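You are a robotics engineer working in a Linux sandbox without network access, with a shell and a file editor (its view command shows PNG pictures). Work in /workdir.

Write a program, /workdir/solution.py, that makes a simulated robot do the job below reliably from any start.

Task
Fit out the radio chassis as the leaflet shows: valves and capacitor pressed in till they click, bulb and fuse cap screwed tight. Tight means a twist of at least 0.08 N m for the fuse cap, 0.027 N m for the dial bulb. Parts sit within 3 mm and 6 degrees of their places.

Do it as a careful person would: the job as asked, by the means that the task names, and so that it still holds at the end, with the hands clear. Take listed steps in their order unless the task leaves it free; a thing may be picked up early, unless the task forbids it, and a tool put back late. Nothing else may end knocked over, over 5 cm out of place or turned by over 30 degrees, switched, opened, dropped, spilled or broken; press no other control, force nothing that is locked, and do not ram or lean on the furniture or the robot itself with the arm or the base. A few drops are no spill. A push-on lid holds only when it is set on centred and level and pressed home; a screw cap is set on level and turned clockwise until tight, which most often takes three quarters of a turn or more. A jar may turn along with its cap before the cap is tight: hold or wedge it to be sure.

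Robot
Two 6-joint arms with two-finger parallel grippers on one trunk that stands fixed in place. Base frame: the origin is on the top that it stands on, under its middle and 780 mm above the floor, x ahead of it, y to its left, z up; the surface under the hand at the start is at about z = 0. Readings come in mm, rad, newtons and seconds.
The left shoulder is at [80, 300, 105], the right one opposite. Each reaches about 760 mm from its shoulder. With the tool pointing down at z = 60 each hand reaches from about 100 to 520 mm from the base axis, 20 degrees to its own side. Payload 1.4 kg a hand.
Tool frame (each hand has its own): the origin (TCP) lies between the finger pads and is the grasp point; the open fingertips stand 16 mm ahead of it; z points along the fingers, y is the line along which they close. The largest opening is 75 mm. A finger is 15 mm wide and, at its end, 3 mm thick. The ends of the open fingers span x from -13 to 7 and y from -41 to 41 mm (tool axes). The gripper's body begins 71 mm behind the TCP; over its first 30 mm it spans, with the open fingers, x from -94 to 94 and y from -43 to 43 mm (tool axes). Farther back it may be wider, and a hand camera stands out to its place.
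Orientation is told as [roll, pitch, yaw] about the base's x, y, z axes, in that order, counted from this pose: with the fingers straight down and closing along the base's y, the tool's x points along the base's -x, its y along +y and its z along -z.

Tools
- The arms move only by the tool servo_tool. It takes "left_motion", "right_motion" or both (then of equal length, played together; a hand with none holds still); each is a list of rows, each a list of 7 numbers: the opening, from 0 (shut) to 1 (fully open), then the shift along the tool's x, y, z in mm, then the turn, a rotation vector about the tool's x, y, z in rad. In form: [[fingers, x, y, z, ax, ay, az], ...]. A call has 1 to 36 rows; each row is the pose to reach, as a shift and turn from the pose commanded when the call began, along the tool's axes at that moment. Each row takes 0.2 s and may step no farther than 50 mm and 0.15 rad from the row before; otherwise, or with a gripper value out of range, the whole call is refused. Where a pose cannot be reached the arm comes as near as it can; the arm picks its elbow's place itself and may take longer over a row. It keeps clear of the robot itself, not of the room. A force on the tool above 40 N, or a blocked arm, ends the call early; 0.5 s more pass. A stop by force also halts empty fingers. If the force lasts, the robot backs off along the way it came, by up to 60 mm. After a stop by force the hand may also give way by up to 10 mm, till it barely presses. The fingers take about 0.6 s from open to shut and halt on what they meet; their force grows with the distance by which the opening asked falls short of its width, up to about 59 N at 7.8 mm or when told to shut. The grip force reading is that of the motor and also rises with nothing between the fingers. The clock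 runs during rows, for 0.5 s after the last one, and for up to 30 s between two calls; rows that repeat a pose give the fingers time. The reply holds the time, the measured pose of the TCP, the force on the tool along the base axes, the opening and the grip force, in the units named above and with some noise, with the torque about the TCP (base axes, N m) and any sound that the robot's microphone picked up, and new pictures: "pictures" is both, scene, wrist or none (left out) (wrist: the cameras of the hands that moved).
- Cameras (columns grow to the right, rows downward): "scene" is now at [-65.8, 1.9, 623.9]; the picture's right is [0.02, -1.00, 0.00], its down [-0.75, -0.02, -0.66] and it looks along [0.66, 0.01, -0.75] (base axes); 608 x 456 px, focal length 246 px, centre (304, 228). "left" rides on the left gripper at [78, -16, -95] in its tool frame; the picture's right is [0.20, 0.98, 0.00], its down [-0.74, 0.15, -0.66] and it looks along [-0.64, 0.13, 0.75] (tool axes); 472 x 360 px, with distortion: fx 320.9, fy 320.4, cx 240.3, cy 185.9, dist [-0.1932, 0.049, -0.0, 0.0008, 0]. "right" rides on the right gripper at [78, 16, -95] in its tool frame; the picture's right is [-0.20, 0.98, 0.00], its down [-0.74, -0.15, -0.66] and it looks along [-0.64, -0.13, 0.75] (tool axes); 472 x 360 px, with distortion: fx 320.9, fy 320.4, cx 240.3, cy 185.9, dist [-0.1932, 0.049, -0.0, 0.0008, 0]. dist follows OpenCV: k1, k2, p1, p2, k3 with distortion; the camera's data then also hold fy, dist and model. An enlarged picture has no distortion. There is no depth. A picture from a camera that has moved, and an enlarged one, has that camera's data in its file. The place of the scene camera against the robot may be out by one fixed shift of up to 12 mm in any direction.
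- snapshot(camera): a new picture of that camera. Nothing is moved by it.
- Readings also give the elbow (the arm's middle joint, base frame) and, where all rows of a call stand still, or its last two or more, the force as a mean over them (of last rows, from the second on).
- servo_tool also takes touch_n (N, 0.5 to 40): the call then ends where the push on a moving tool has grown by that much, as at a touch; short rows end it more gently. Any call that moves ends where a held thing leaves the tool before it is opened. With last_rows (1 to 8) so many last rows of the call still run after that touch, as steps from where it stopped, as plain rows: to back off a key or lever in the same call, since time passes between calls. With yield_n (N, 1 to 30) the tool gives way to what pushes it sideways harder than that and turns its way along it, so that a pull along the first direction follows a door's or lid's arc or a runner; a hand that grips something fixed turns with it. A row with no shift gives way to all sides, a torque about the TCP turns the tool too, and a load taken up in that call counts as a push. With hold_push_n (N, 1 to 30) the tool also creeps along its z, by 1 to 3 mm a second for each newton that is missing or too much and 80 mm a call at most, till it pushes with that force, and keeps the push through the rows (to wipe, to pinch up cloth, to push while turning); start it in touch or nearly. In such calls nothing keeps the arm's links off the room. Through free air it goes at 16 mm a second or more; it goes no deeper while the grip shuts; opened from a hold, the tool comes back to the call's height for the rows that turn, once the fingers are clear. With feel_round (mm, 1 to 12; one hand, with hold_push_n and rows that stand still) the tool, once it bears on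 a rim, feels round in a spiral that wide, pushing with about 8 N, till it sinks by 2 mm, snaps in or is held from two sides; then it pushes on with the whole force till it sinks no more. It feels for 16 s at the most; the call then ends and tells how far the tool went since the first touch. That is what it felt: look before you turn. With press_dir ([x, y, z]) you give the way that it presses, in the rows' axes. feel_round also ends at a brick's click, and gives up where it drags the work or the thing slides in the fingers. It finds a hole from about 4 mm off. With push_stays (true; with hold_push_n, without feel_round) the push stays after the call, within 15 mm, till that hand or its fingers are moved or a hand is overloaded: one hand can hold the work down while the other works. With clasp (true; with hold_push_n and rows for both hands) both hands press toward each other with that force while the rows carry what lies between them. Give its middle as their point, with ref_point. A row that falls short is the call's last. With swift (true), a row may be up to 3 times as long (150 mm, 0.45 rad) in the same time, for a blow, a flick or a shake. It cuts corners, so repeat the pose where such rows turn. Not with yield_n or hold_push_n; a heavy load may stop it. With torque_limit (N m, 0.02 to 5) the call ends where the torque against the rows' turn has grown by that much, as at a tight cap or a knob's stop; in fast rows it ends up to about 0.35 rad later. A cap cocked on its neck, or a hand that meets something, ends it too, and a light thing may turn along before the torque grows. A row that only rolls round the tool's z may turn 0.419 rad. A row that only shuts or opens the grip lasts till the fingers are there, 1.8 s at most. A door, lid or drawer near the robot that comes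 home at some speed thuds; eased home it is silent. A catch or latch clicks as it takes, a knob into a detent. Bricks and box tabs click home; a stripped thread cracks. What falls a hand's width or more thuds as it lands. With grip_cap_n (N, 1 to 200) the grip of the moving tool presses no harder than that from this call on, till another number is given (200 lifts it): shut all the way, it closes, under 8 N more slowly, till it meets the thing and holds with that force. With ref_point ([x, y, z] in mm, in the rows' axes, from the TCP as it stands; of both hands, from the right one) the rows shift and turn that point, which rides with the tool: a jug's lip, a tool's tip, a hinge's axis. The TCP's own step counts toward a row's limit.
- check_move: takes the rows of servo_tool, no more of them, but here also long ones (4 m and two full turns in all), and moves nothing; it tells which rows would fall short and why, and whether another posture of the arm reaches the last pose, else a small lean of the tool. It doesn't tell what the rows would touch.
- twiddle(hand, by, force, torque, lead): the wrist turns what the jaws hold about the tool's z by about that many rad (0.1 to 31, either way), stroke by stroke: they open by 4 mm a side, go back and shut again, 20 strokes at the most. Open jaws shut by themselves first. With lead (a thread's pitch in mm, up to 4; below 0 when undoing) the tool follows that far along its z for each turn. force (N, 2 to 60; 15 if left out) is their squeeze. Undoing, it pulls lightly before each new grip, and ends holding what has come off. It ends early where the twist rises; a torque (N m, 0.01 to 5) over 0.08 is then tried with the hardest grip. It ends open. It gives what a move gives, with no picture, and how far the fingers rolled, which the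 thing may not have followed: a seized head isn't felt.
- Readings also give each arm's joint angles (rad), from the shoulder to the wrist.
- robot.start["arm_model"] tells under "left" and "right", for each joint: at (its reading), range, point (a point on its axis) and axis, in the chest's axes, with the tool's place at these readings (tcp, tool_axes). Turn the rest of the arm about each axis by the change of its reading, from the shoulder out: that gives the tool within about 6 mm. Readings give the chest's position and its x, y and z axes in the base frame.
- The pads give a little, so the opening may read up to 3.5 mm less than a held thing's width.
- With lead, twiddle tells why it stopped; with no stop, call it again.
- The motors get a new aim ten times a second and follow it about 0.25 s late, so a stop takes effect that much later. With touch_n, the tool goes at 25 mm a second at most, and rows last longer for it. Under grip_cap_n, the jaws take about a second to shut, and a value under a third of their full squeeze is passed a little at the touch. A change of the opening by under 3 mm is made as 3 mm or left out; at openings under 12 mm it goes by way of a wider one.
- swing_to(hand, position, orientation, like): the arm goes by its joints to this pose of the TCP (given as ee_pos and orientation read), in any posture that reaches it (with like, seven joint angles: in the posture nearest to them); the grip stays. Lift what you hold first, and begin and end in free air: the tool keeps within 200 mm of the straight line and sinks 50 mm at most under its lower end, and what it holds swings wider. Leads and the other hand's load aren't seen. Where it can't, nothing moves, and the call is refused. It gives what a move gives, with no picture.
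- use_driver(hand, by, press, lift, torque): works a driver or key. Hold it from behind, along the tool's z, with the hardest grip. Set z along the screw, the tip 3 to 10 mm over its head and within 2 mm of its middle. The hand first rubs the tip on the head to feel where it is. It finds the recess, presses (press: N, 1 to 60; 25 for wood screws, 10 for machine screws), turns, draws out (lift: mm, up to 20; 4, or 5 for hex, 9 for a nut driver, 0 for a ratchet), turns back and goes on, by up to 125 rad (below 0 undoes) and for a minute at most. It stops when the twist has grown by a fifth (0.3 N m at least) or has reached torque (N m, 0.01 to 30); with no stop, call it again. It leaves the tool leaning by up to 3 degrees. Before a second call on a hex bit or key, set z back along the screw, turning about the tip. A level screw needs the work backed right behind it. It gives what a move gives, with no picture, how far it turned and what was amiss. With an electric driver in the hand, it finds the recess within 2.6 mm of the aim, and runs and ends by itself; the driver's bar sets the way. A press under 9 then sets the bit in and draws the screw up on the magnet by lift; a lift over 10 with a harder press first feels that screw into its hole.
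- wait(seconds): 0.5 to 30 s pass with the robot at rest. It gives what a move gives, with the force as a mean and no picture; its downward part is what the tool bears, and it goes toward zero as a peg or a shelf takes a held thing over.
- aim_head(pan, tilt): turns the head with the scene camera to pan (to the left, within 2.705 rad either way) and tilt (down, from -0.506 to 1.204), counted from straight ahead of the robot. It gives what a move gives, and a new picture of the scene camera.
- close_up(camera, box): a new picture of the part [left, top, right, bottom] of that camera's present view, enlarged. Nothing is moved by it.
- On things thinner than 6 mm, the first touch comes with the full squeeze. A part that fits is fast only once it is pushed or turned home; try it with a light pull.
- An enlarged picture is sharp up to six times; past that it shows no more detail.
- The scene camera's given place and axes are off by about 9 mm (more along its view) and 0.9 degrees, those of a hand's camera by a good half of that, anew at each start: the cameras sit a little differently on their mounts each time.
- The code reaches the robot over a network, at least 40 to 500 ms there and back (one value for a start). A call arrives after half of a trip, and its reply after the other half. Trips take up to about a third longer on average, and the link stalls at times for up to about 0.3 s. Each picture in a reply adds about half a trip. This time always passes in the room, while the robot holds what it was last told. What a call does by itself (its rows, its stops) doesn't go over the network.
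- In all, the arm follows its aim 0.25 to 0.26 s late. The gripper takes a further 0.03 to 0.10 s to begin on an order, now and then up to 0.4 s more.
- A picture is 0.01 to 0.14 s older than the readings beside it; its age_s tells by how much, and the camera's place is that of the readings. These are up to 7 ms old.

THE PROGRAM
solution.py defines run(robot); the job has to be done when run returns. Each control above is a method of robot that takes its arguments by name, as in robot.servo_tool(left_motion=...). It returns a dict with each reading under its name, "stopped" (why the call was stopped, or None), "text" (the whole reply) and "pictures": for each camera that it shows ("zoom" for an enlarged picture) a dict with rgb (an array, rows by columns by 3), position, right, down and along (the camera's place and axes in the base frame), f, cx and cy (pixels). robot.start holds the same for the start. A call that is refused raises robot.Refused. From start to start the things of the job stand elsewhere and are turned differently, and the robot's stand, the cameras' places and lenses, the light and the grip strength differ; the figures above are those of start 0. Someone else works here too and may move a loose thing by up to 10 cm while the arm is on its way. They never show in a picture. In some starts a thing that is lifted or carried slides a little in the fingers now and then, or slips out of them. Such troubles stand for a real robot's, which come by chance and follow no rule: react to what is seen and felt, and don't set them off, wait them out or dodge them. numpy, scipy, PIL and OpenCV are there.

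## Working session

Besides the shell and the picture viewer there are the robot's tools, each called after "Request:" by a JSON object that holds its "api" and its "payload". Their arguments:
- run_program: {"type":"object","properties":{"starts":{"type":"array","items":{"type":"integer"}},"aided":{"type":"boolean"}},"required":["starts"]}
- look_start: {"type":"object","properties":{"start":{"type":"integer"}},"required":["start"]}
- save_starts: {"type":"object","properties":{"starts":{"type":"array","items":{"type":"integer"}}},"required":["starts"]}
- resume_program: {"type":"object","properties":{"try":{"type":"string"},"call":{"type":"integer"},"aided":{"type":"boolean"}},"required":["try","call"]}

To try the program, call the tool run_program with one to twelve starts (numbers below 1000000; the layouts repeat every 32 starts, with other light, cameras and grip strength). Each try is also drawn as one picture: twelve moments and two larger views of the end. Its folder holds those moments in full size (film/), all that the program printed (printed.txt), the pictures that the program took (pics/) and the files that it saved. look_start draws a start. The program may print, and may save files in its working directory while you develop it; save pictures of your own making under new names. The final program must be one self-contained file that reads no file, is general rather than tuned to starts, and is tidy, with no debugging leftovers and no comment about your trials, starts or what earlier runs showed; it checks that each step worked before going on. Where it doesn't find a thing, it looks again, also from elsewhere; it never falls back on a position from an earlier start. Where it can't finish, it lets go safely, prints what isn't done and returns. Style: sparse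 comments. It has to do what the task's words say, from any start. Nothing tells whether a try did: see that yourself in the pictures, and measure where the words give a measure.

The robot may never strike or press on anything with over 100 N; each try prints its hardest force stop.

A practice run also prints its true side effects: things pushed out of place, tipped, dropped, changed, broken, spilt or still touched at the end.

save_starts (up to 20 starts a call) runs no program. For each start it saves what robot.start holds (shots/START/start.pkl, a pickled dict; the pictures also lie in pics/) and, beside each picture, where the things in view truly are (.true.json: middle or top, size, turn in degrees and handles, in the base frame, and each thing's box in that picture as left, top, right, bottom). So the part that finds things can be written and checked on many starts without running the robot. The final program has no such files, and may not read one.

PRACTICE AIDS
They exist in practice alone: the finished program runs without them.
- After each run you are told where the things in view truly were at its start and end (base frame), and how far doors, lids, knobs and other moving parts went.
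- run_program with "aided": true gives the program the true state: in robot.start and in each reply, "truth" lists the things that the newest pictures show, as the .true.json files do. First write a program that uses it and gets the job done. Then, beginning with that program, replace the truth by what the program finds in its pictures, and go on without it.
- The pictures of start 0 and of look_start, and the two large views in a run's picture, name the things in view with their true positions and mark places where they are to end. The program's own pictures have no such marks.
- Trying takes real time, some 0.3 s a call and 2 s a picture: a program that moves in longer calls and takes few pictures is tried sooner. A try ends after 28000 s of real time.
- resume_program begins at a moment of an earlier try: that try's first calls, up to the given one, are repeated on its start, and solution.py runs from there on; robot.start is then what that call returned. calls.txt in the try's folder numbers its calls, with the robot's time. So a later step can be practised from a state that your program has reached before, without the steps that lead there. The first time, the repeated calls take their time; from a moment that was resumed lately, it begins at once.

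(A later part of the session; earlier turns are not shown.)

```bash
cd /workdir && ls -la . src && wc -l src/*.py exp6.py
```

```text
.:
total 280
drwxr-xr-x 11 agent agent  4096 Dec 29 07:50 .
drwxr-xr-x 22 root  root   4096 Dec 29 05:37 ..
drwxr-xr-x  2 agent agent  4096 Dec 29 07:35 __pycache__
-rwxr-xr-x  1 agent agent   173 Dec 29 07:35 build.sh
-rw-r--r--  1 agent agent  2274 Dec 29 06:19 cal2.py
-rw-r--r--  1 agent agent  2174 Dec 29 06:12 cal3.py
-rw-r--r--  1 agent agent  5202 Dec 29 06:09 cal_chassis.py
-rw-r--r--  1 agent agent  4123 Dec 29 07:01 cal_coil.py
-rw-r--r--  1 agent agent  1666 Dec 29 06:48 cal_fing.py
-rw-r--r--  1 agent agent   852 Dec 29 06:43 cal_fing2.py
-rw-r--r--  1 agent agent  2034 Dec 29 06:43 cal_fing3.py
-rw-r--r--  1 agent agent  3450 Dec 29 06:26 cal_parts.py
-rw-r--r--  1 agent agent  4970 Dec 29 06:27 cal_parts2.py
-rw-r--r--  1 agent agent  2198 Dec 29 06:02 exp1.py
-rw-r--r--  1 agent agent  1673 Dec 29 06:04 exp2.py
-rw-r--r--  1 agent agent  5445 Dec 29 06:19 exp3.py
-rw-r--r--  1 agent agent 11508 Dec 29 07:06 exp4.py
-rw-r--r--  1 agent agent  8714 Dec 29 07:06 exp5.py
-rw-r--r--  1 agent agent  7556 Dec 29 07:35 exp6.py
-rw-r--r--  1 agent agent 18430 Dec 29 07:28 exp_b.py
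-rw-r--r--  1 agent agent  1554 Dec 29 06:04 exp_base.py
-rwxr-xr-x  1 agent agent   167 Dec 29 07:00 f.sh
-rw-r--r--  1 agent agent  1220 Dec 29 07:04 layouts.py
-rw-r--r--  1 agent agent   122 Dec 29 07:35 lib.py
-rw-r--r--  1 agent agent   108 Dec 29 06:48 lib_old.py
-rw-r--r--  1 agent agent   730 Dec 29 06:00 mont.py
-rwxr-xr-x  1 agent agent   193 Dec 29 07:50 n.sh
drwxr-xr-x  2 agent agent  4096 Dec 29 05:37 pics
-rwxr-xr-x  1 agent agent   114 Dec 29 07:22 py
drwxr-xr-x 20 agent agent  4096 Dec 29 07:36 runs
drwxr-xr-x 18 agent agent  4096 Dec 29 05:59 shots
-rw-r--r--  1 agent agent   996 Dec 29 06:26 show_parts.py
-rw-r--r--  1 agent agent 66684 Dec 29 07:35 solution.py
drwxr-xr-x  2 agent agent  4096 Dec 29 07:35 src
drwxr-xr-x  2 agent agent  4096 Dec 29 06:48 src_old
drwxr-xr-x  2 agent agent  4096 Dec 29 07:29 src_v2
drwxr-xr-x  3 agent agent  4096 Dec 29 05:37 start0
-rw-r--r--  1 agent agent  2932 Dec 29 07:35 t_plan.py
drwxr-xr-x  2 agent agent  4096 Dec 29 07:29 tmp
-rw-r--r--  1 agent agent  1114 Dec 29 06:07 tools.py

src:
total 88
drwxr-xr-x  2 agent agent  4096 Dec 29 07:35 .
drwxr-xr-x 11 agent agent  4096 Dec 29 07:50 ..
-rw-r--r--  1 agent agent  1990 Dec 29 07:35 aid.py
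-rw-r--r--  1 agent agent 11093 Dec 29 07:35 arm.py
-rw-r--r--  1 agent agent  2201 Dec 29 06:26 chassis.py
-rw-r--r--  1 agent agent  2118 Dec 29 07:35 dev.py
-rw-r--r--  1 agent agent  6967 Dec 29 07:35 job.py
-rw-r--r--  1 agent agent  4555 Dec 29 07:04 kin.py
-rw-r--r--  1 agent agent  2386 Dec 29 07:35 look.py
-rw-r--r--  1 agent agent  8487 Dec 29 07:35 model.py
-rw-r--r--  1 agent agent 11169 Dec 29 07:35 plan.py
-rw-r--r--  1 agent agent 10363 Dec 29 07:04 vis.py
   25 src/aid.py
  231 src/arm.py
   44 src/chassis.py
   34 src/dev.py
  146 src/job.py
  143 src/kin.py
   53 src/look.py
  157 src/model.py
  208 src/plan.py
  213 src/vis.py
  111 exp6.py
 1365 total
```

```bash
cd /workdir && cat src/kin.py src/vis.py
```

```text
"""Fits out the radio chassis: finds each part, stands it up if need be, and sets it in its socket."""
import cv2
import numpy as np
from scipy.spatial import ConvexHull
from scipy.spatial.transform import Rotation as Rot

cv2.setNumThreads(1)

# ---------------------------------------------------------------- geometry

UP = np.array([0.0, 0.0, 1.0])
DOWN = np.diag([-1.0, 1.0, -1.0])


def unit(v):
    v = np.asarray(v, float)
    return v / np.maximum(np.linalg.norm(v, axis=-1, keepdims=True), 1e-12)


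def rot(v):
    return Rot.from_rotvec(v).as_matrix()


def about(axis, angle):
    """Turns about the x, y or z axis, as 4 x 4 matrices."""
    T = np.zeros(np.shape(angle) + (4, 4)) + np.eye(4)
    i, j = (axis + 1) % 3, (axis + 2) % 3
    T[..., i, i] = T[..., j, j] = np.cos(angle)
    T[..., j, i] = np.sin(angle)
    T[..., i, j] = -np.sin(angle)
    return T


def pose(R, p):
    T = np.eye(4)
    T[:3, :3], T[:3, 3] = R, p
    return T


def shift(p):
    T = np.zeros(np.shape(p)[:-1] + (4, 4)) + np.eye(4)
    T[..., :3, 3] = p
    return T


def inv(T):
    return np.linalg.inv(T)


def apply(T, P):
    P = np.asarray(P, float)
    return P @ np.swapaxes(T[..., :3, :3], -1, -2) + (T[..., None, :3, 3] if T.ndim > 2 and P.ndim > 1 else T[..., :3, 3])


def shifted(x):
    return pose(rot(x[3:6]), x[:3])


def twist_of(T):
    return np.r_[T[:3, 3], Rot.from_matrix(T[:3, :3]).as_rotvec()]


def between(A, B, share):
    return A @ shifted(share * twist_of(inv(A) @ B))


def angle_between(a, b):
    return np.arccos(np.clip((unit(a) * unit(b)).sum(-1), -1, 1))


def turn_to(a, b):
    """The least turn that takes direction a to b."""
    return pose(rot(unit(np.cross(a, b)) * angle_between(a, b)), [0, 0, 0])


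def corners(lo, hi):
    return np.array([[x, y, z] for x in (lo[0], hi[0]) for y in (lo[1], hi[1]) for z in (lo[2], hi[2])], float)


def heading(azimuth, lean, roll=0.0):
    """Tool axes that lean from straight down toward the azimuth, the camera underneath."""
    return rot([0, 0, azimuth]) @ rot([0, -lean, 0]) @ DOWN @ rot([0, 0, roll])


class Block:
    """A convex body, for hiding what lies behind it."""

    def __init__(self, points):
        hull = ConvexHull(points)
        self.points = hull.points[hull.vertices]
        self.planes = np.unique(hull.equations.round(4), axis=0)
        self.centre = (self.points.max(0) + self.points.min(0)) / 2
        self.radius = np.linalg.norm(self.points - self.centre, axis=1).max()

    def hides(self, P, eye, grow):
        d = eye - P
        t = np.clip(((self.centre - P) * d).sum(1) / (d * d).sum(1), 0, 1)
        near = np.linalg.norm(P + t[:, None] * d - self.centre, axis=1) < self.radius + grow
        hit = np.zeros(len(P), bool)
        if near.any():
            out = P[near] @ self.planes[:, :3].T + self.planes[:, 3] - grow
            rate = d[near] @ self.planes[:, :3].T
            t = -out / np.where(np.abs(rate) < 1e-9, 1e-9, rate)
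            enter = np.where(rate < 0, t, 0).max(1)
            leave = np.where(rate >= 0, t, 1).min(1)
            hit[near] = np.maximum(enter, 0) < np.minimum(leave, 1)
        return hit


class Solid:
    """A box, or with two half sizes a cylinder, to keep clear of."""

    def __init__(self, T, half):
        self.back, self.half = inv(T).astype(np.float32), np.array(half, np.float32)

    def distance(self, P):
        x, y, z = self.back[:3, :3] @ P.reshape(-1, 3).T + self.back[:3, 3:]
        sides = [np.sqrt(x * x + y * y)] if len(self.half) == 2 else [np.abs(x), np.abs(y)]
        d = np.array(sides + [np.abs(z)]) - self.half[:, None]
        return (np.sqrt((np.maximum(d, 0) ** 2).sum(0)) + np.minimum(d.max(0), 0)).reshape(P.shape[:-1])


def box_solid(lo, hi, T=np.eye(4)):
    return Solid(T @ shift((np.array(lo) + hi) / 2), (np.array(hi) - lo) / 2)


def rod_solid(a, b, radius):
    return Solid(shift((a + b) / 2) @ turn_to(UP, b - a + 1e-6), [radius, np.linalg.norm(b - a) / 2])


def clearance(groups, solids, enough):
    """The least gap to any solid, for groups of balls (centres for each alternative, radii)."""
    gap = np.full(len(groups[0][0]), float(enough))
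    for P, radii in groups:
        P = P.astype(np.float32)
        middle = P.mean(1)
        size = (np.linalg.norm(P[0] - middle[0], axis=1) + radii).max()
        for solid in solids:
            near = (solid.distance(middle) - size < gap) & (gap > -8)
            if near.any():
                gap[near] = np.minimum(gap[near], (solid.distance(P[near]) - radii).min(1))
    return gap


# ---------------------------------------------------------------- pictures

def camera_pose(pic):
    R = np.array([pic['right'], pic['down'], pic['along']], float).T
    return pose(Rot.from_matrix(R).as_matrix(), pic['position'])


class View:
    """An undistorted picture. T is the camera's pose in the chassis frame, given its pose as read."""

    def __init__(self, pic):
        self.rgb = np.asarray(pic['rgb'], np.float32)
        self.h, self.w = self.rgb.shape[:2]
        self.f = pic['f']
        self.c = np.array([pic['cx'], pic['cy']]) - 0.5
        self.given = camera_pose(pic)
        self.T = self.given
        self.tone = np.log(cv2.GaussianBlur(self.rgb, (0, 0), 0.7) + 30)
        self.covers = []
        self.cache = {}

    def pixels(self, Pc):
        return self.c + self.f * Pc[..., :2] / np.maximum(Pc[..., 2:], 1.0)

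    def project(self, P):
        return self.pixels(apply(inv(self.T), P))

    def rays(self, uv):
        uv = np.asarray(uv, float)
        return np.concatenate([(uv - self.c) / self.f, np.ones(uv.shape[:-1] + (1,))], -1) @ self.T[:3, :3].T

    def on_plane(self, uv, z):
        d = self.rays(uv)
        return self.T[:3, 3] + d * ((z - self.T[2, 3]) / np.minimum(d[..., 2:], -1e-6))

    def shows(self, uv, border=2):
        ok = (uv[..., 0] > border) & (uv[..., 0] < self.w - 1 - border)
        ok &= (uv[..., 1] > border) & (uv[..., 1] < self.h - 1 - border)
        return ok

    def lookup(self, image, uv):
        return image[np.clip(uv[..., 1] + 0.5, 0, self.h - 1).astype(int), np.clip(uv[..., 0] + 0.5, 0, self.w - 1).astype(int)]

    def edges_along(self, uv, normal, reach):
        """The strongest edges on each normal: their offsets in pixels and their strengths in 0..1."""
        s = np.arange(-np.ceil(reach) - 2, np.ceil(reach) + 3)
        line = uv[:, None] + s[None, :, None] * normal[:, None]
        along = normal[:, None, ::-1] * [1, -1]
        prof = sum(cv2.remap(self.tone, (line + k * along).astype(np.float32), None, cv2.INTER_LINEAR,
                             borderMode=cv2.BORDER_REPLICATE) for k in (-2, -1, 0, 1, 2)) / 5
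        d = prof[:, 2:] - prof[:, :-2]
        grey = d.mean(2, keepdims=True)
        mag = np.sqrt(grey[..., 0] ** 2 + 2 * ((d - grey) ** 2).sum(2))
        a, b, c = mag[:, :-2], mag[:, 1:-1], mag[:, 2:]
        peak = np.where((b > a) & (b >= c), b, 0)
        at = s[2:-2] + np.clip(0.5 * (a - c) / np.minimum(a - 2 * b + c, -1e-9), -0.5, 0.5)
        best = np.argsort(-peak, 1)[:, :6]
        peak = np.take_along_axis(peak, best, 1)
        return np.take_along_axis(at, best, 1), peak ** 2 / (peak ** 2 + 0.07 ** 2)

    def oriented(self, spread):
        """For each of 12 normal directions, how strong an edge lies within about `spread` pixels."""
        spread = int(round(spread))
        if spread not in self.cache:
            tone = cv2.GaussianBlur(self.tone, (0, 0), 0.8)
            grey = tone.mean(2, keepdims=True)
            tone = grey / 3 ** 0.5 + 2 ** 0.5 * (tone - grey)
            gx, gy = (cv2.Sobel(tone, cv2.CV_32F, *k, scale=0.25) for k in ((1, 0), (0, 1)))
            xx, yy, xy = (cv2.GaussianBlur((p * q).sum(2), (0, 0), 1.0) for p, q in ((gx, gx), (gy, gy), (gx, gy)))
            power, angle = np.hypot(xx - yy, 2 * xy), np.arctan2(2 * xy, xx - yy)
            strength = power / (power + 0.045 ** 2)
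            disc = cv2.getStructuringElement(cv2.MORPH_ELLIPSE, (2 * spread + 1,) * 2)
            maps = []
            for k in range(12):
                m = (strength * np.exp(3.0 * (np.cos(angle - k * np.pi / 6) - 1))).astype(np.float32)
                maps.append(cv2.blur(cv2.dilate(m, disc), (spread // 2 * 2 + 1,) * 2))
            self.cache[spread] = np.stack(maps, -1)
        return self.cache[spread]

    def edge_support(self, uv, tangent, spread):
        k = np.round(np.arctan2(tangent[..., 0], -tangent[..., 1]) * 12 / np.pi).astype(int) % 12
        v = np.clip(uv[..., 1] + 0.5, 0, self.h - 1).astype(int)
        return self.oriented(spread)[v, np.clip(uv[..., 0] + 0.5, 0, self.w - 1).astype(int), k]


def circle(r, z, step, centre=(0, 0)):
    a = np.linspace(0, 2 * np.pi, max(8, int(2 * np.pi * r / step)), endpoint=False)
    out = np.c_[np.cos(a), np.sin(a), 0 * a]
    return r * out + [centre[0], centre[1], z], np.c_[-out[:, 1], out[:, 0], 0 * a], out


def segment(a, b, step):
    a, b = np.asarray(a, float), np.asarray(b, float)
    n = max(1, int(np.linalg.norm(b - a) / step))
    return a + ((np.arange(n) + 0.5) / n)[:, None] * (b - a), np.tile(unit(b - a), (n, 1))


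def box_edges(lo, hi, eye, step, rounded=0.0, inner=True):
    """The outline of a box as seen from the eye, and the edges inside it."""
    ends, lines = np.array([np.add(lo, rounded), np.subtract(hi, rounded)], float), []
    for k in range(3):
        across = [(k + 1) % 3, (k + 2) % 3]
        for sides in ([0, 0], [0, 1], [1, 0], [1, 1]):
            a, b = ends.copy()
            a[across] = b[across] = ends[sides, across]
            out = np.zeros(3)
            out[across] = np.subtract(sides, 0.5)
            facing = ((eye - a) * out > 0).sum()
            if facing == 1:
                normal = np.cross(b - a, eye - a)
                out = normal * np.sign(normal @ out)
            if facing == 1 or (facing and inner):
                lines.append(segment(a + rounded * unit(out), b + rounded * unit(out), step))
    return lines


def lathe_edges(profile, marks, eye, step):
    """Outline of a turned body (profile: height, radius) and its marked circles, as seen from the eye."""
    lines, across, bearing = [], np.hypot(eye[0], eye[1]) + 1e-9, np.arctan2(eye[1], eye[0])
    normals = [unit([z1 - z0, r0 - r1]) for (z0, r0), (z1, r1) in zip(profile, profile[1:])]
    for (z0, r0), (z1, r1), (nr, nz) in zip(profile, profile[1:], normals):
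        c = (r0 - nz * (eye[2] - z0) / nr) / across if abs(nr) > 1e-6 else 2
        if abs(c) < 1:
            for a in (bearing + np.arccos(c), bearing - np.arccos(c)):
                lines.append(segment([r0 * np.cos(a), r0 * np.sin(a), z0], [r1 * np.cos(a), r1 * np.sin(a), z1], step))
    for (z, r), before, after in zip(profile[1:], normals, normals[1:]):
        P, tangent, out = circle(r, z, step)
        radial = out @ eye - r
        one, other = (n[0] * radial + n[1] * (eye[2] - z) > 0 for n in (before, after))
        keep = one | other if z in marks else one ^ other
        lines.append((P[keep], tangent[keep]))
    return lines


def joined(lines):
    return np.vstack([P for P, _ in lines]), np.vstack([t for _, t in lines])


def hidden(P, eye, bodies, grow=-0.4):
    """Which points are covered by any of the bodies, given as (block, its pose)."""
    gone = np.zeros(len(P), bool)
    for block, T in bodies:
        back = inv(T)
        gone |= block.hides(apply(back, P), apply(back, eye), grow)
    return gone


class Fit:
    """Moves model contours onto picture edges, from coarse to fine, under a Gaussian prior.

    sights: (view, contour) pairs, contour(eye, step) giving points and tangents in the body's frame.
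    place(x): the body's pose in the camera of each sight. prior(x): whitened residuals.
    """

    def __init__(self, sights, place, prior, x, widths, step=2.0):
        self.x = np.array(x, float)
        for width in widths:
            found = [self.gather(view, contour, T, width, step) for (view, contour), T in zip(sights, place(self.x))]
            for shrink in (1.0, 1.0, 0.7, 0.7):
                self.step(found, place, prior, width * shrink)
        self.found = [self.gather(view, contour, T, widths[-1], step) for (view, contour), T in zip(sights, place(self.x))]
        self.hits = [(power * np.exp(-0.5 * (at / max(1.0, 0.45 * scale)) ** 2)).max(1, initial=0)
                     for _, _, _, _, at, power, scale in self.found]
        self.count = sum(len(h) for h in self.hits)
        self.score = sum(h.sum() for h in self.hits) / max(self.count, 20)

    @staticmethod
    def gather(view, contour, T, width, step):
        P, tangent = contour(inv(T)[:3, 3], step)
        Pc = apply(T, P)
        uv = view.pixels(Pc)
        d = view.pixels(apply(T, P + 0.1 * tangent)) - uv
        length = np.linalg.norm(d, axis=1)
        ok = view.shows(uv, 3) & (Pc[:, 2] > 20) & (length > 0.025 * view.f / np.maximum(Pc[:, 2], 20))
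        if not ok.any():
            return view, P[ok], uv[ok], uv[ok], np.zeros((0, 1)), np.zeros((0, 1)), 1.0
        normal = d[ok, ::-1] * [1, -1] / length[ok, None]
        scale = view.f / np.median(Pc[ok, 2])
        at, power = view.edges_along(uv[ok], normal, max(2.5, 2.5 * width * scale))
        return view, P[ok], uv[ok], normal, at, power, scale

    def step(self, found, place, prior, width):
        def offsets(x):
            return np.concatenate([((view.pixels(apply(T, P)) - uv) * normal).sum(1)
                                   for (view, P, uv, normal, *_), T in zip(found, place(x))] + [prior(x)])

        now = offsets(self.x)
        aim, weight, start = np.zeros(len(now)), np.ones(len(now)), 0
        for _, P, _, _, at, power, scale in found:
            part = slice(start, start + len(P))
            start += len(P)
            sigma = max(0.8, width * scale)
            w = power * np.exp(-0.5 * ((at - now[part, None]) / sigma) ** 2)
            total = w.sum(1)
            aim[part] = (w * at).sum(1) / (total + 1e-12)
            weight[part] = total / (total + 0.25) / (2 * sigma) ** 2
        J = np.array([(offsets(self.x + 1e-4 * e) - now) / 1e-4 for e in np.eye(len(self.x))]).T
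        self.information = (J * weight[:, None]).T @ J + 1e-9 * np.eye(len(self.x))
        self.x = self.x + np.linalg.solve(self.information, J.T @ (weight * (aim - now)))


def whitener(information, slip, wobble):
    return inv(np.linalg.cholesky(inv(information) + np.diag([slip] * 3 + [wobble] * 3) ** 2))


def box_round(Pc, f, centre, size):
    """The box of a camera's picture that holds these points (camera frame), with a border."""
    uv = centre + f * Pc[:, :2] / np.maximum(Pc[:, 2:], 10)
    half = np.maximum(np.ptp(uv, axis=0) * 0.55 + 6, 0.085 * np.array(size))
    half = min((half / size).max(), 0.5) * np.array(size)
    middle = np.clip((uv.max(0) + uv.min(0)) / 2, half, size - half)
    return [float(v) for v in np.r_[middle - half, middle + half]]
```

```bash
cd /workdir && cat src/model.py
```

```text
# ---------------------------------------------------------------- the kit, in the chassis frame (mm)

PLATE = 56.8
BOARD = 9.0
# x, y, outer radius, inner radius, height
TUBES = {
    'bulb': (-7.55, -146.0, 7.45, 5.0, 9.6),
    'fuse': (45.7, -135.95, 10.0, 6.4, 19.7),
    'large valve': (40.65, 43.25, 20.3, 16.75, 8.5),
    'capacitor': (40.65, -18.2, 18.85, 15.15, 8.5),
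    'red valve': (40.65, -77.6, 17.35, 13.65, 8.5),
    'left': (-39.8, 125.8, 14.8, 11.25, 8.5),
    'middle': (-39.8, 13.05, 14.8, 11.25, 8.5),
    'right': (-39.8, -99.7, 14.8, 11.25, 8.5),
}
FRAMES = {'silver coil': (-39.8, 69.4, 15.5, 13.4, 8.45), 'copper coil': (-39.8, -43.3, 15.5, 13.4, 8.45)}
SOCKETS = {**TUBES, **FRAMES}
BODY = ([-80, -162, BOARD], [80, 162, PLATE])
CORE = ([23.2, 88.85, PLATE], [58.4, 153.7, PLATE + 51.5])
WINDING = ([11, 100, PLATE + 6], [71, 143, PLATE + 46])
KNOBS = [([-94, y - 12, 25], [-80, y + 12, 52]) for y in (-135, 135)]
CHASSIS = [Block(corners(*box)) for box in [BODY, CORE, WINDING] + KNOBS]
BOARD_BOX = ([-115, -375, 0], [115, 375, BOARD])
HOLDERS = [(-75, -215, 12.5, 8), (-75, -277, 12, 8)]
FIXTURES = [box_solid(*box) for box in [BODY, CORE, WINDING] + KNOBS]
FIXTURES += [box_solid([0, -212, 0], [60, 212, 330], shift([117, 0, 0]) @ about(1, 0.63))]  # the leaflet
FIXTURES += [Solid(shift([x, y, BOARD]), [r, h]) for x, y, r, h in HOLDERS]
FIXTURES += [Solid(shift([x, y, PLATE]), [r] * (1 + (name in FRAMES)) + [h]) for name, (x, y, r, _, h) in SOCKETS.items()]
PLATE_SPOTS = [(-55, -138), (-38, -138), (-60, -14), (-60, 41), (-60, -72), (-60, 98), (0, -110)]
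FLOORS = [box_solid(*BOARD_BOX), box_solid([-900, -900, -80], [900, 900, 0])]


def chassis_edges(eye, step):
    lines = []
    for x, y, outer, inner, h in TUBES.values():
        lines += [circle(r, PLATE + h, step, (x, y))[:2] for r in (outer, inner)]
        P, tangent, out = circle(outer, PLATE, step, (x, y))
        near = out @ (eye - [x, y, 0]) > outer
        lines.append((P[near], tangent[near]))
        P, tangent, _ = circle(inner, PLATE, step, (x, y))
        mouth = P + (eye - P) * h / max(eye[2] - PLATE, 1)
        clear = np.hypot(mouth[:, 0] - x, mouth[:, 1] - y) < inner - 0.5
        lines.append((P[clear], tangent[clear]))
    for x, y, outer, inner, h in FRAMES.values():
        lines += box_edges([x - outer, y - outer, PLATE], [x + outer, y + outer, PLATE + h], eye, step)
        rim = corners([x - inner, y - inner, PLATE + h], [x + inner, y + inner, PLATE + h])[[0, 2, 6, 4, 0]]
        lines += [segment(a, b, step) for a, b in zip(rim, rim[1:])]
    rim = corners([-79.2, -162, PLATE], [79.2, 162, PLATE])[[0, 2, 6, 4, 0]]
    lines += [segment(a, b, 2 * step) for a, b in zip(rim, rim[1:])]
    lines += [circle(2.2, PLATE + 1.1, step, (-73.2, y))[:2] for y in np.linspace(-154, 154, 6)]
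    lines += box_edges(*CORE, eye, 1.5 * step)
    P, tangent = joined(lines)
    seen = ~(CHASSIS[1].hides(P, eye, -1) | CHASSIS[2].hides(P, eye, 1))
    return P[seen], tangent[seen]


class Kind:
    """A kind of part: its outline as (height, radius), the circles that show on it, and where to grip it."""

    def __init__(self, name, outline, marks, grips, core=None, square=False, rise=35, squeeze=200):
        self.name, self.outline, self.marks, self.grips, self.square = name, outline, marks, grips, square
        self.length, self.radius = outline[-1][0], max(r for _, r in outline)
        self.rise, self.squeeze = rise, squeeze
        self.core = []
        if core:
            low, high, disc, stem = core
            self.core = [(low, 0), (low, disc), (low + 0.6, disc), (low + 0.6, stem),
                         (high - 0.6, stem), (high - 0.6, disc), (high, disc), (high, 0)]
        r = self.radius
        self.box = ([-r, -r, 0], [r, r, self.length])
        rings = [circle(r, z, r / 2)[0] for z, r in outline if r > 0]
        self.block = Block(corners(*self.box) if square else np.vstack(rings))
        self.middle = shift([0, 0, self.length / 2])

    def width(self, height):
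        return 2 * np.interp(height + np.arange(-8, 9), *np.array(self.outline).T).max()

    def contour(self, eye, step):
        if self.square:
            dot = [circle(3.9, self.length + 0.5, step)[:2]] if eye[2] > self.length + 10 else []
            return joined(box_edges(*self.box, eye, step, 1.0, step >= 2) + dot)
        lines = lathe_edges(self.outline, self.marks, eye, step)
        if self.core:
            lines += lathe_edges(self.core, [self.core[2][0], self.core[5][0]], eye, step)
        return joined(lines)

    def solid(self, T):
        return Solid(T @ self.middle, [self.radius] * (1 + self.square) + [self.length / 2])

    def balls(self):
        radius = self.radius * (1.3 if self.square else 1.05)
        heights = np.linspace(0.7 * radius, self.length - 0.7 * radius, 5)
        return np.c_[heights[:, None] * UP, np.full(5, radius)]


SMALL = Kind('small valve', [(0, 0), (0, 9.8), (1.4, 10.7), (20, 10.7), (20.1, 10.55), (53, 10.5), (59.1, 8), (62, 2.3), (62, 0)],
             [20], [42, 34], core=(23.4, 45.6, 8.1, 5.4))
LARGE = Kind('large valve', [(0, 0), (0, 15.6), (1.2, 16.4), (19.6, 16.4), (19.7, 14.5), (23.9, 15.15), (54.7, 19.5),
                             (74.1, 14.05), (83.8, 13.5), (91, 4.05), (91, 0)], [19.6], [54], core=(22.7, 74.3, 11.8, 8.1))
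RED = Kind('red valve', [(0, 0), (0, 13.15), (19.6, 13.15), (25.1, 13.45), (47.1, 15.8), (67.4, 11.55), (79, 4), (79, 0)],
           [0, 19.6, 79], [47])
CAPACITOR = Kind('capacitor', [(0, 0), (0, 13.85), (1.7, 14.85), (49.6, 15), (55.9, 15.05), (66.6, 14.6), (68, 12.2), (68, 0)],
                 [49.6, 55.9, 68], [48, 38])
BULB = Kind('bulb', [(0, 0), (0, 3.7), (1.4, 4.7), (11.8, 4.9), (16.9, 7.8), (28.5, 7.7), (31.7, 5.7), (34, 3.8), (34, 0)],
            [11.8], [24], squeeze=25)
FUSE = Kind('fuse', [(0, 0), (0, 6.35), (6.6, 6.45), (29, 6.45), (36, 6.35), (36, 0)], [0, 6.6, 29, 36], [30])
CAP = Kind('fuse cap', [(0, 0), (0, 10.4), (0, 13.35), (30, 13.35), (30, 0)], [0, 30], [20])
CAN = Kind('screening can', [(0, 0), (0, 16.75), (12.3, 16.85), (54.4, 16.85), (67.7, 16.7), (70, 15.05), (70, 4.85), (70, 0)],
           [0, 12.3, 54.4, 67.7, 70], [48, 38], rise=72)
COPPER, SILVER = (Kind(name, [(0, 0), (0, 13), (56, 13), (56, 0)], [], [44, 36], square=True) for name in ('copper coil', 'silver coil'))
KINDS = [BULB, FUSE, CAP, LARGE, CAPACITOR, RED, SMALL, CAN, COPPER, SILVER]

# ---------------------------------------------------------------- the hand, in the tool frame

FULL = 75.0
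TIP = 16.8
FINGER_OUTLINE = np.array([[-39, 1.4, -23.5], [-5, -0.2, 14.9], [6.5, 0.3, 17], [7.65, 2.6, 16.5], [8, 7.4, -11], [8.1, 23.8, -50.5]])
FINGER = [Block([[-5, 0, 15], [6.5, 0, 17], [7.6, 2.6, 16.5], [-5, 2.6, 15], [8, 0.5, -11], [8, 7.4, -11], [-28, 1, -11], [-28, 6, -11]]),
          Block([[8, 0.5, -11], [8, 7.4, -11], [-28, 1, -11], [-28, 6, -11], [9, 2, -60], [9, 25, -60], [8.1, 24, -50],
                 [-80, 2, -60], [-80, 25, -60]])]
PALM = Block(corners([-94, -45, -101], [12, 45, -60]))


def finger_edges(opening):
    def contour(eye, step):
        sides = [(FINGER_OUTLINE + [0, opening / 2, 0]) * [1, s, 1] for s in (1, -1)]
        return joined([segment(a, b, step) for side in sides for a, b in zip(side, side[1:])])
    return contour


def finger_balls():
    balls = []
    for z in (TIP - 0.5, 12, 7, 1, -5, -11, -19, -28, -38, -48, -58):
        back = max(-5.5 - 1.2 * (TIP - z), -86)
        thick = np.interp(-z, [-TIP, 11, 50], [2.6, 7.4, 24])
        margin = np.interp(-z, [-TIP, 0, 50], [0.5, 1.0, 4.0])
        for x in np.linspace(back, 7.6, 3 + int((7.6 - back) / (9 if z > -12 else 22))):
            balls += [[x, 0.5 + margin, z, margin], [x, thick, z, margin]]
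    return np.array(balls)


FINGER_BALLS = finger_balls()
PALM_BALLS = np.array([[x, y, -80, 18] for x in (-80, -42, -4) for y in (-34, 0, 34)] + [[-44, 0, z, 40] for z in (-115, -150)]
                      + [[x, 0, -104, 16] for x in (25, 50)], float)


def hand_balls(opening, side):
    """Groups of balls (x, y, z, radius) that cover the hand."""
    fingers = np.vstack([(FINGER_BALLS + [0, opening / 2, 0, 0]) * [1, s, 1, 1] for s in (1, -1)])
    ends = fingers[:, 2] > -20
    return [fingers[ends], fingers[~ends], np.vstack([PALM_BALLS, [78, -16 * side, -95, 24]])]


def hand_covers(T, opening):
    return [(block, T @ np.diag([1, s, 1, 1]) @ shift([0, opening / 2, 0])) for block in FINGER for s in (1, -1)] + [(PALM, T)]
```

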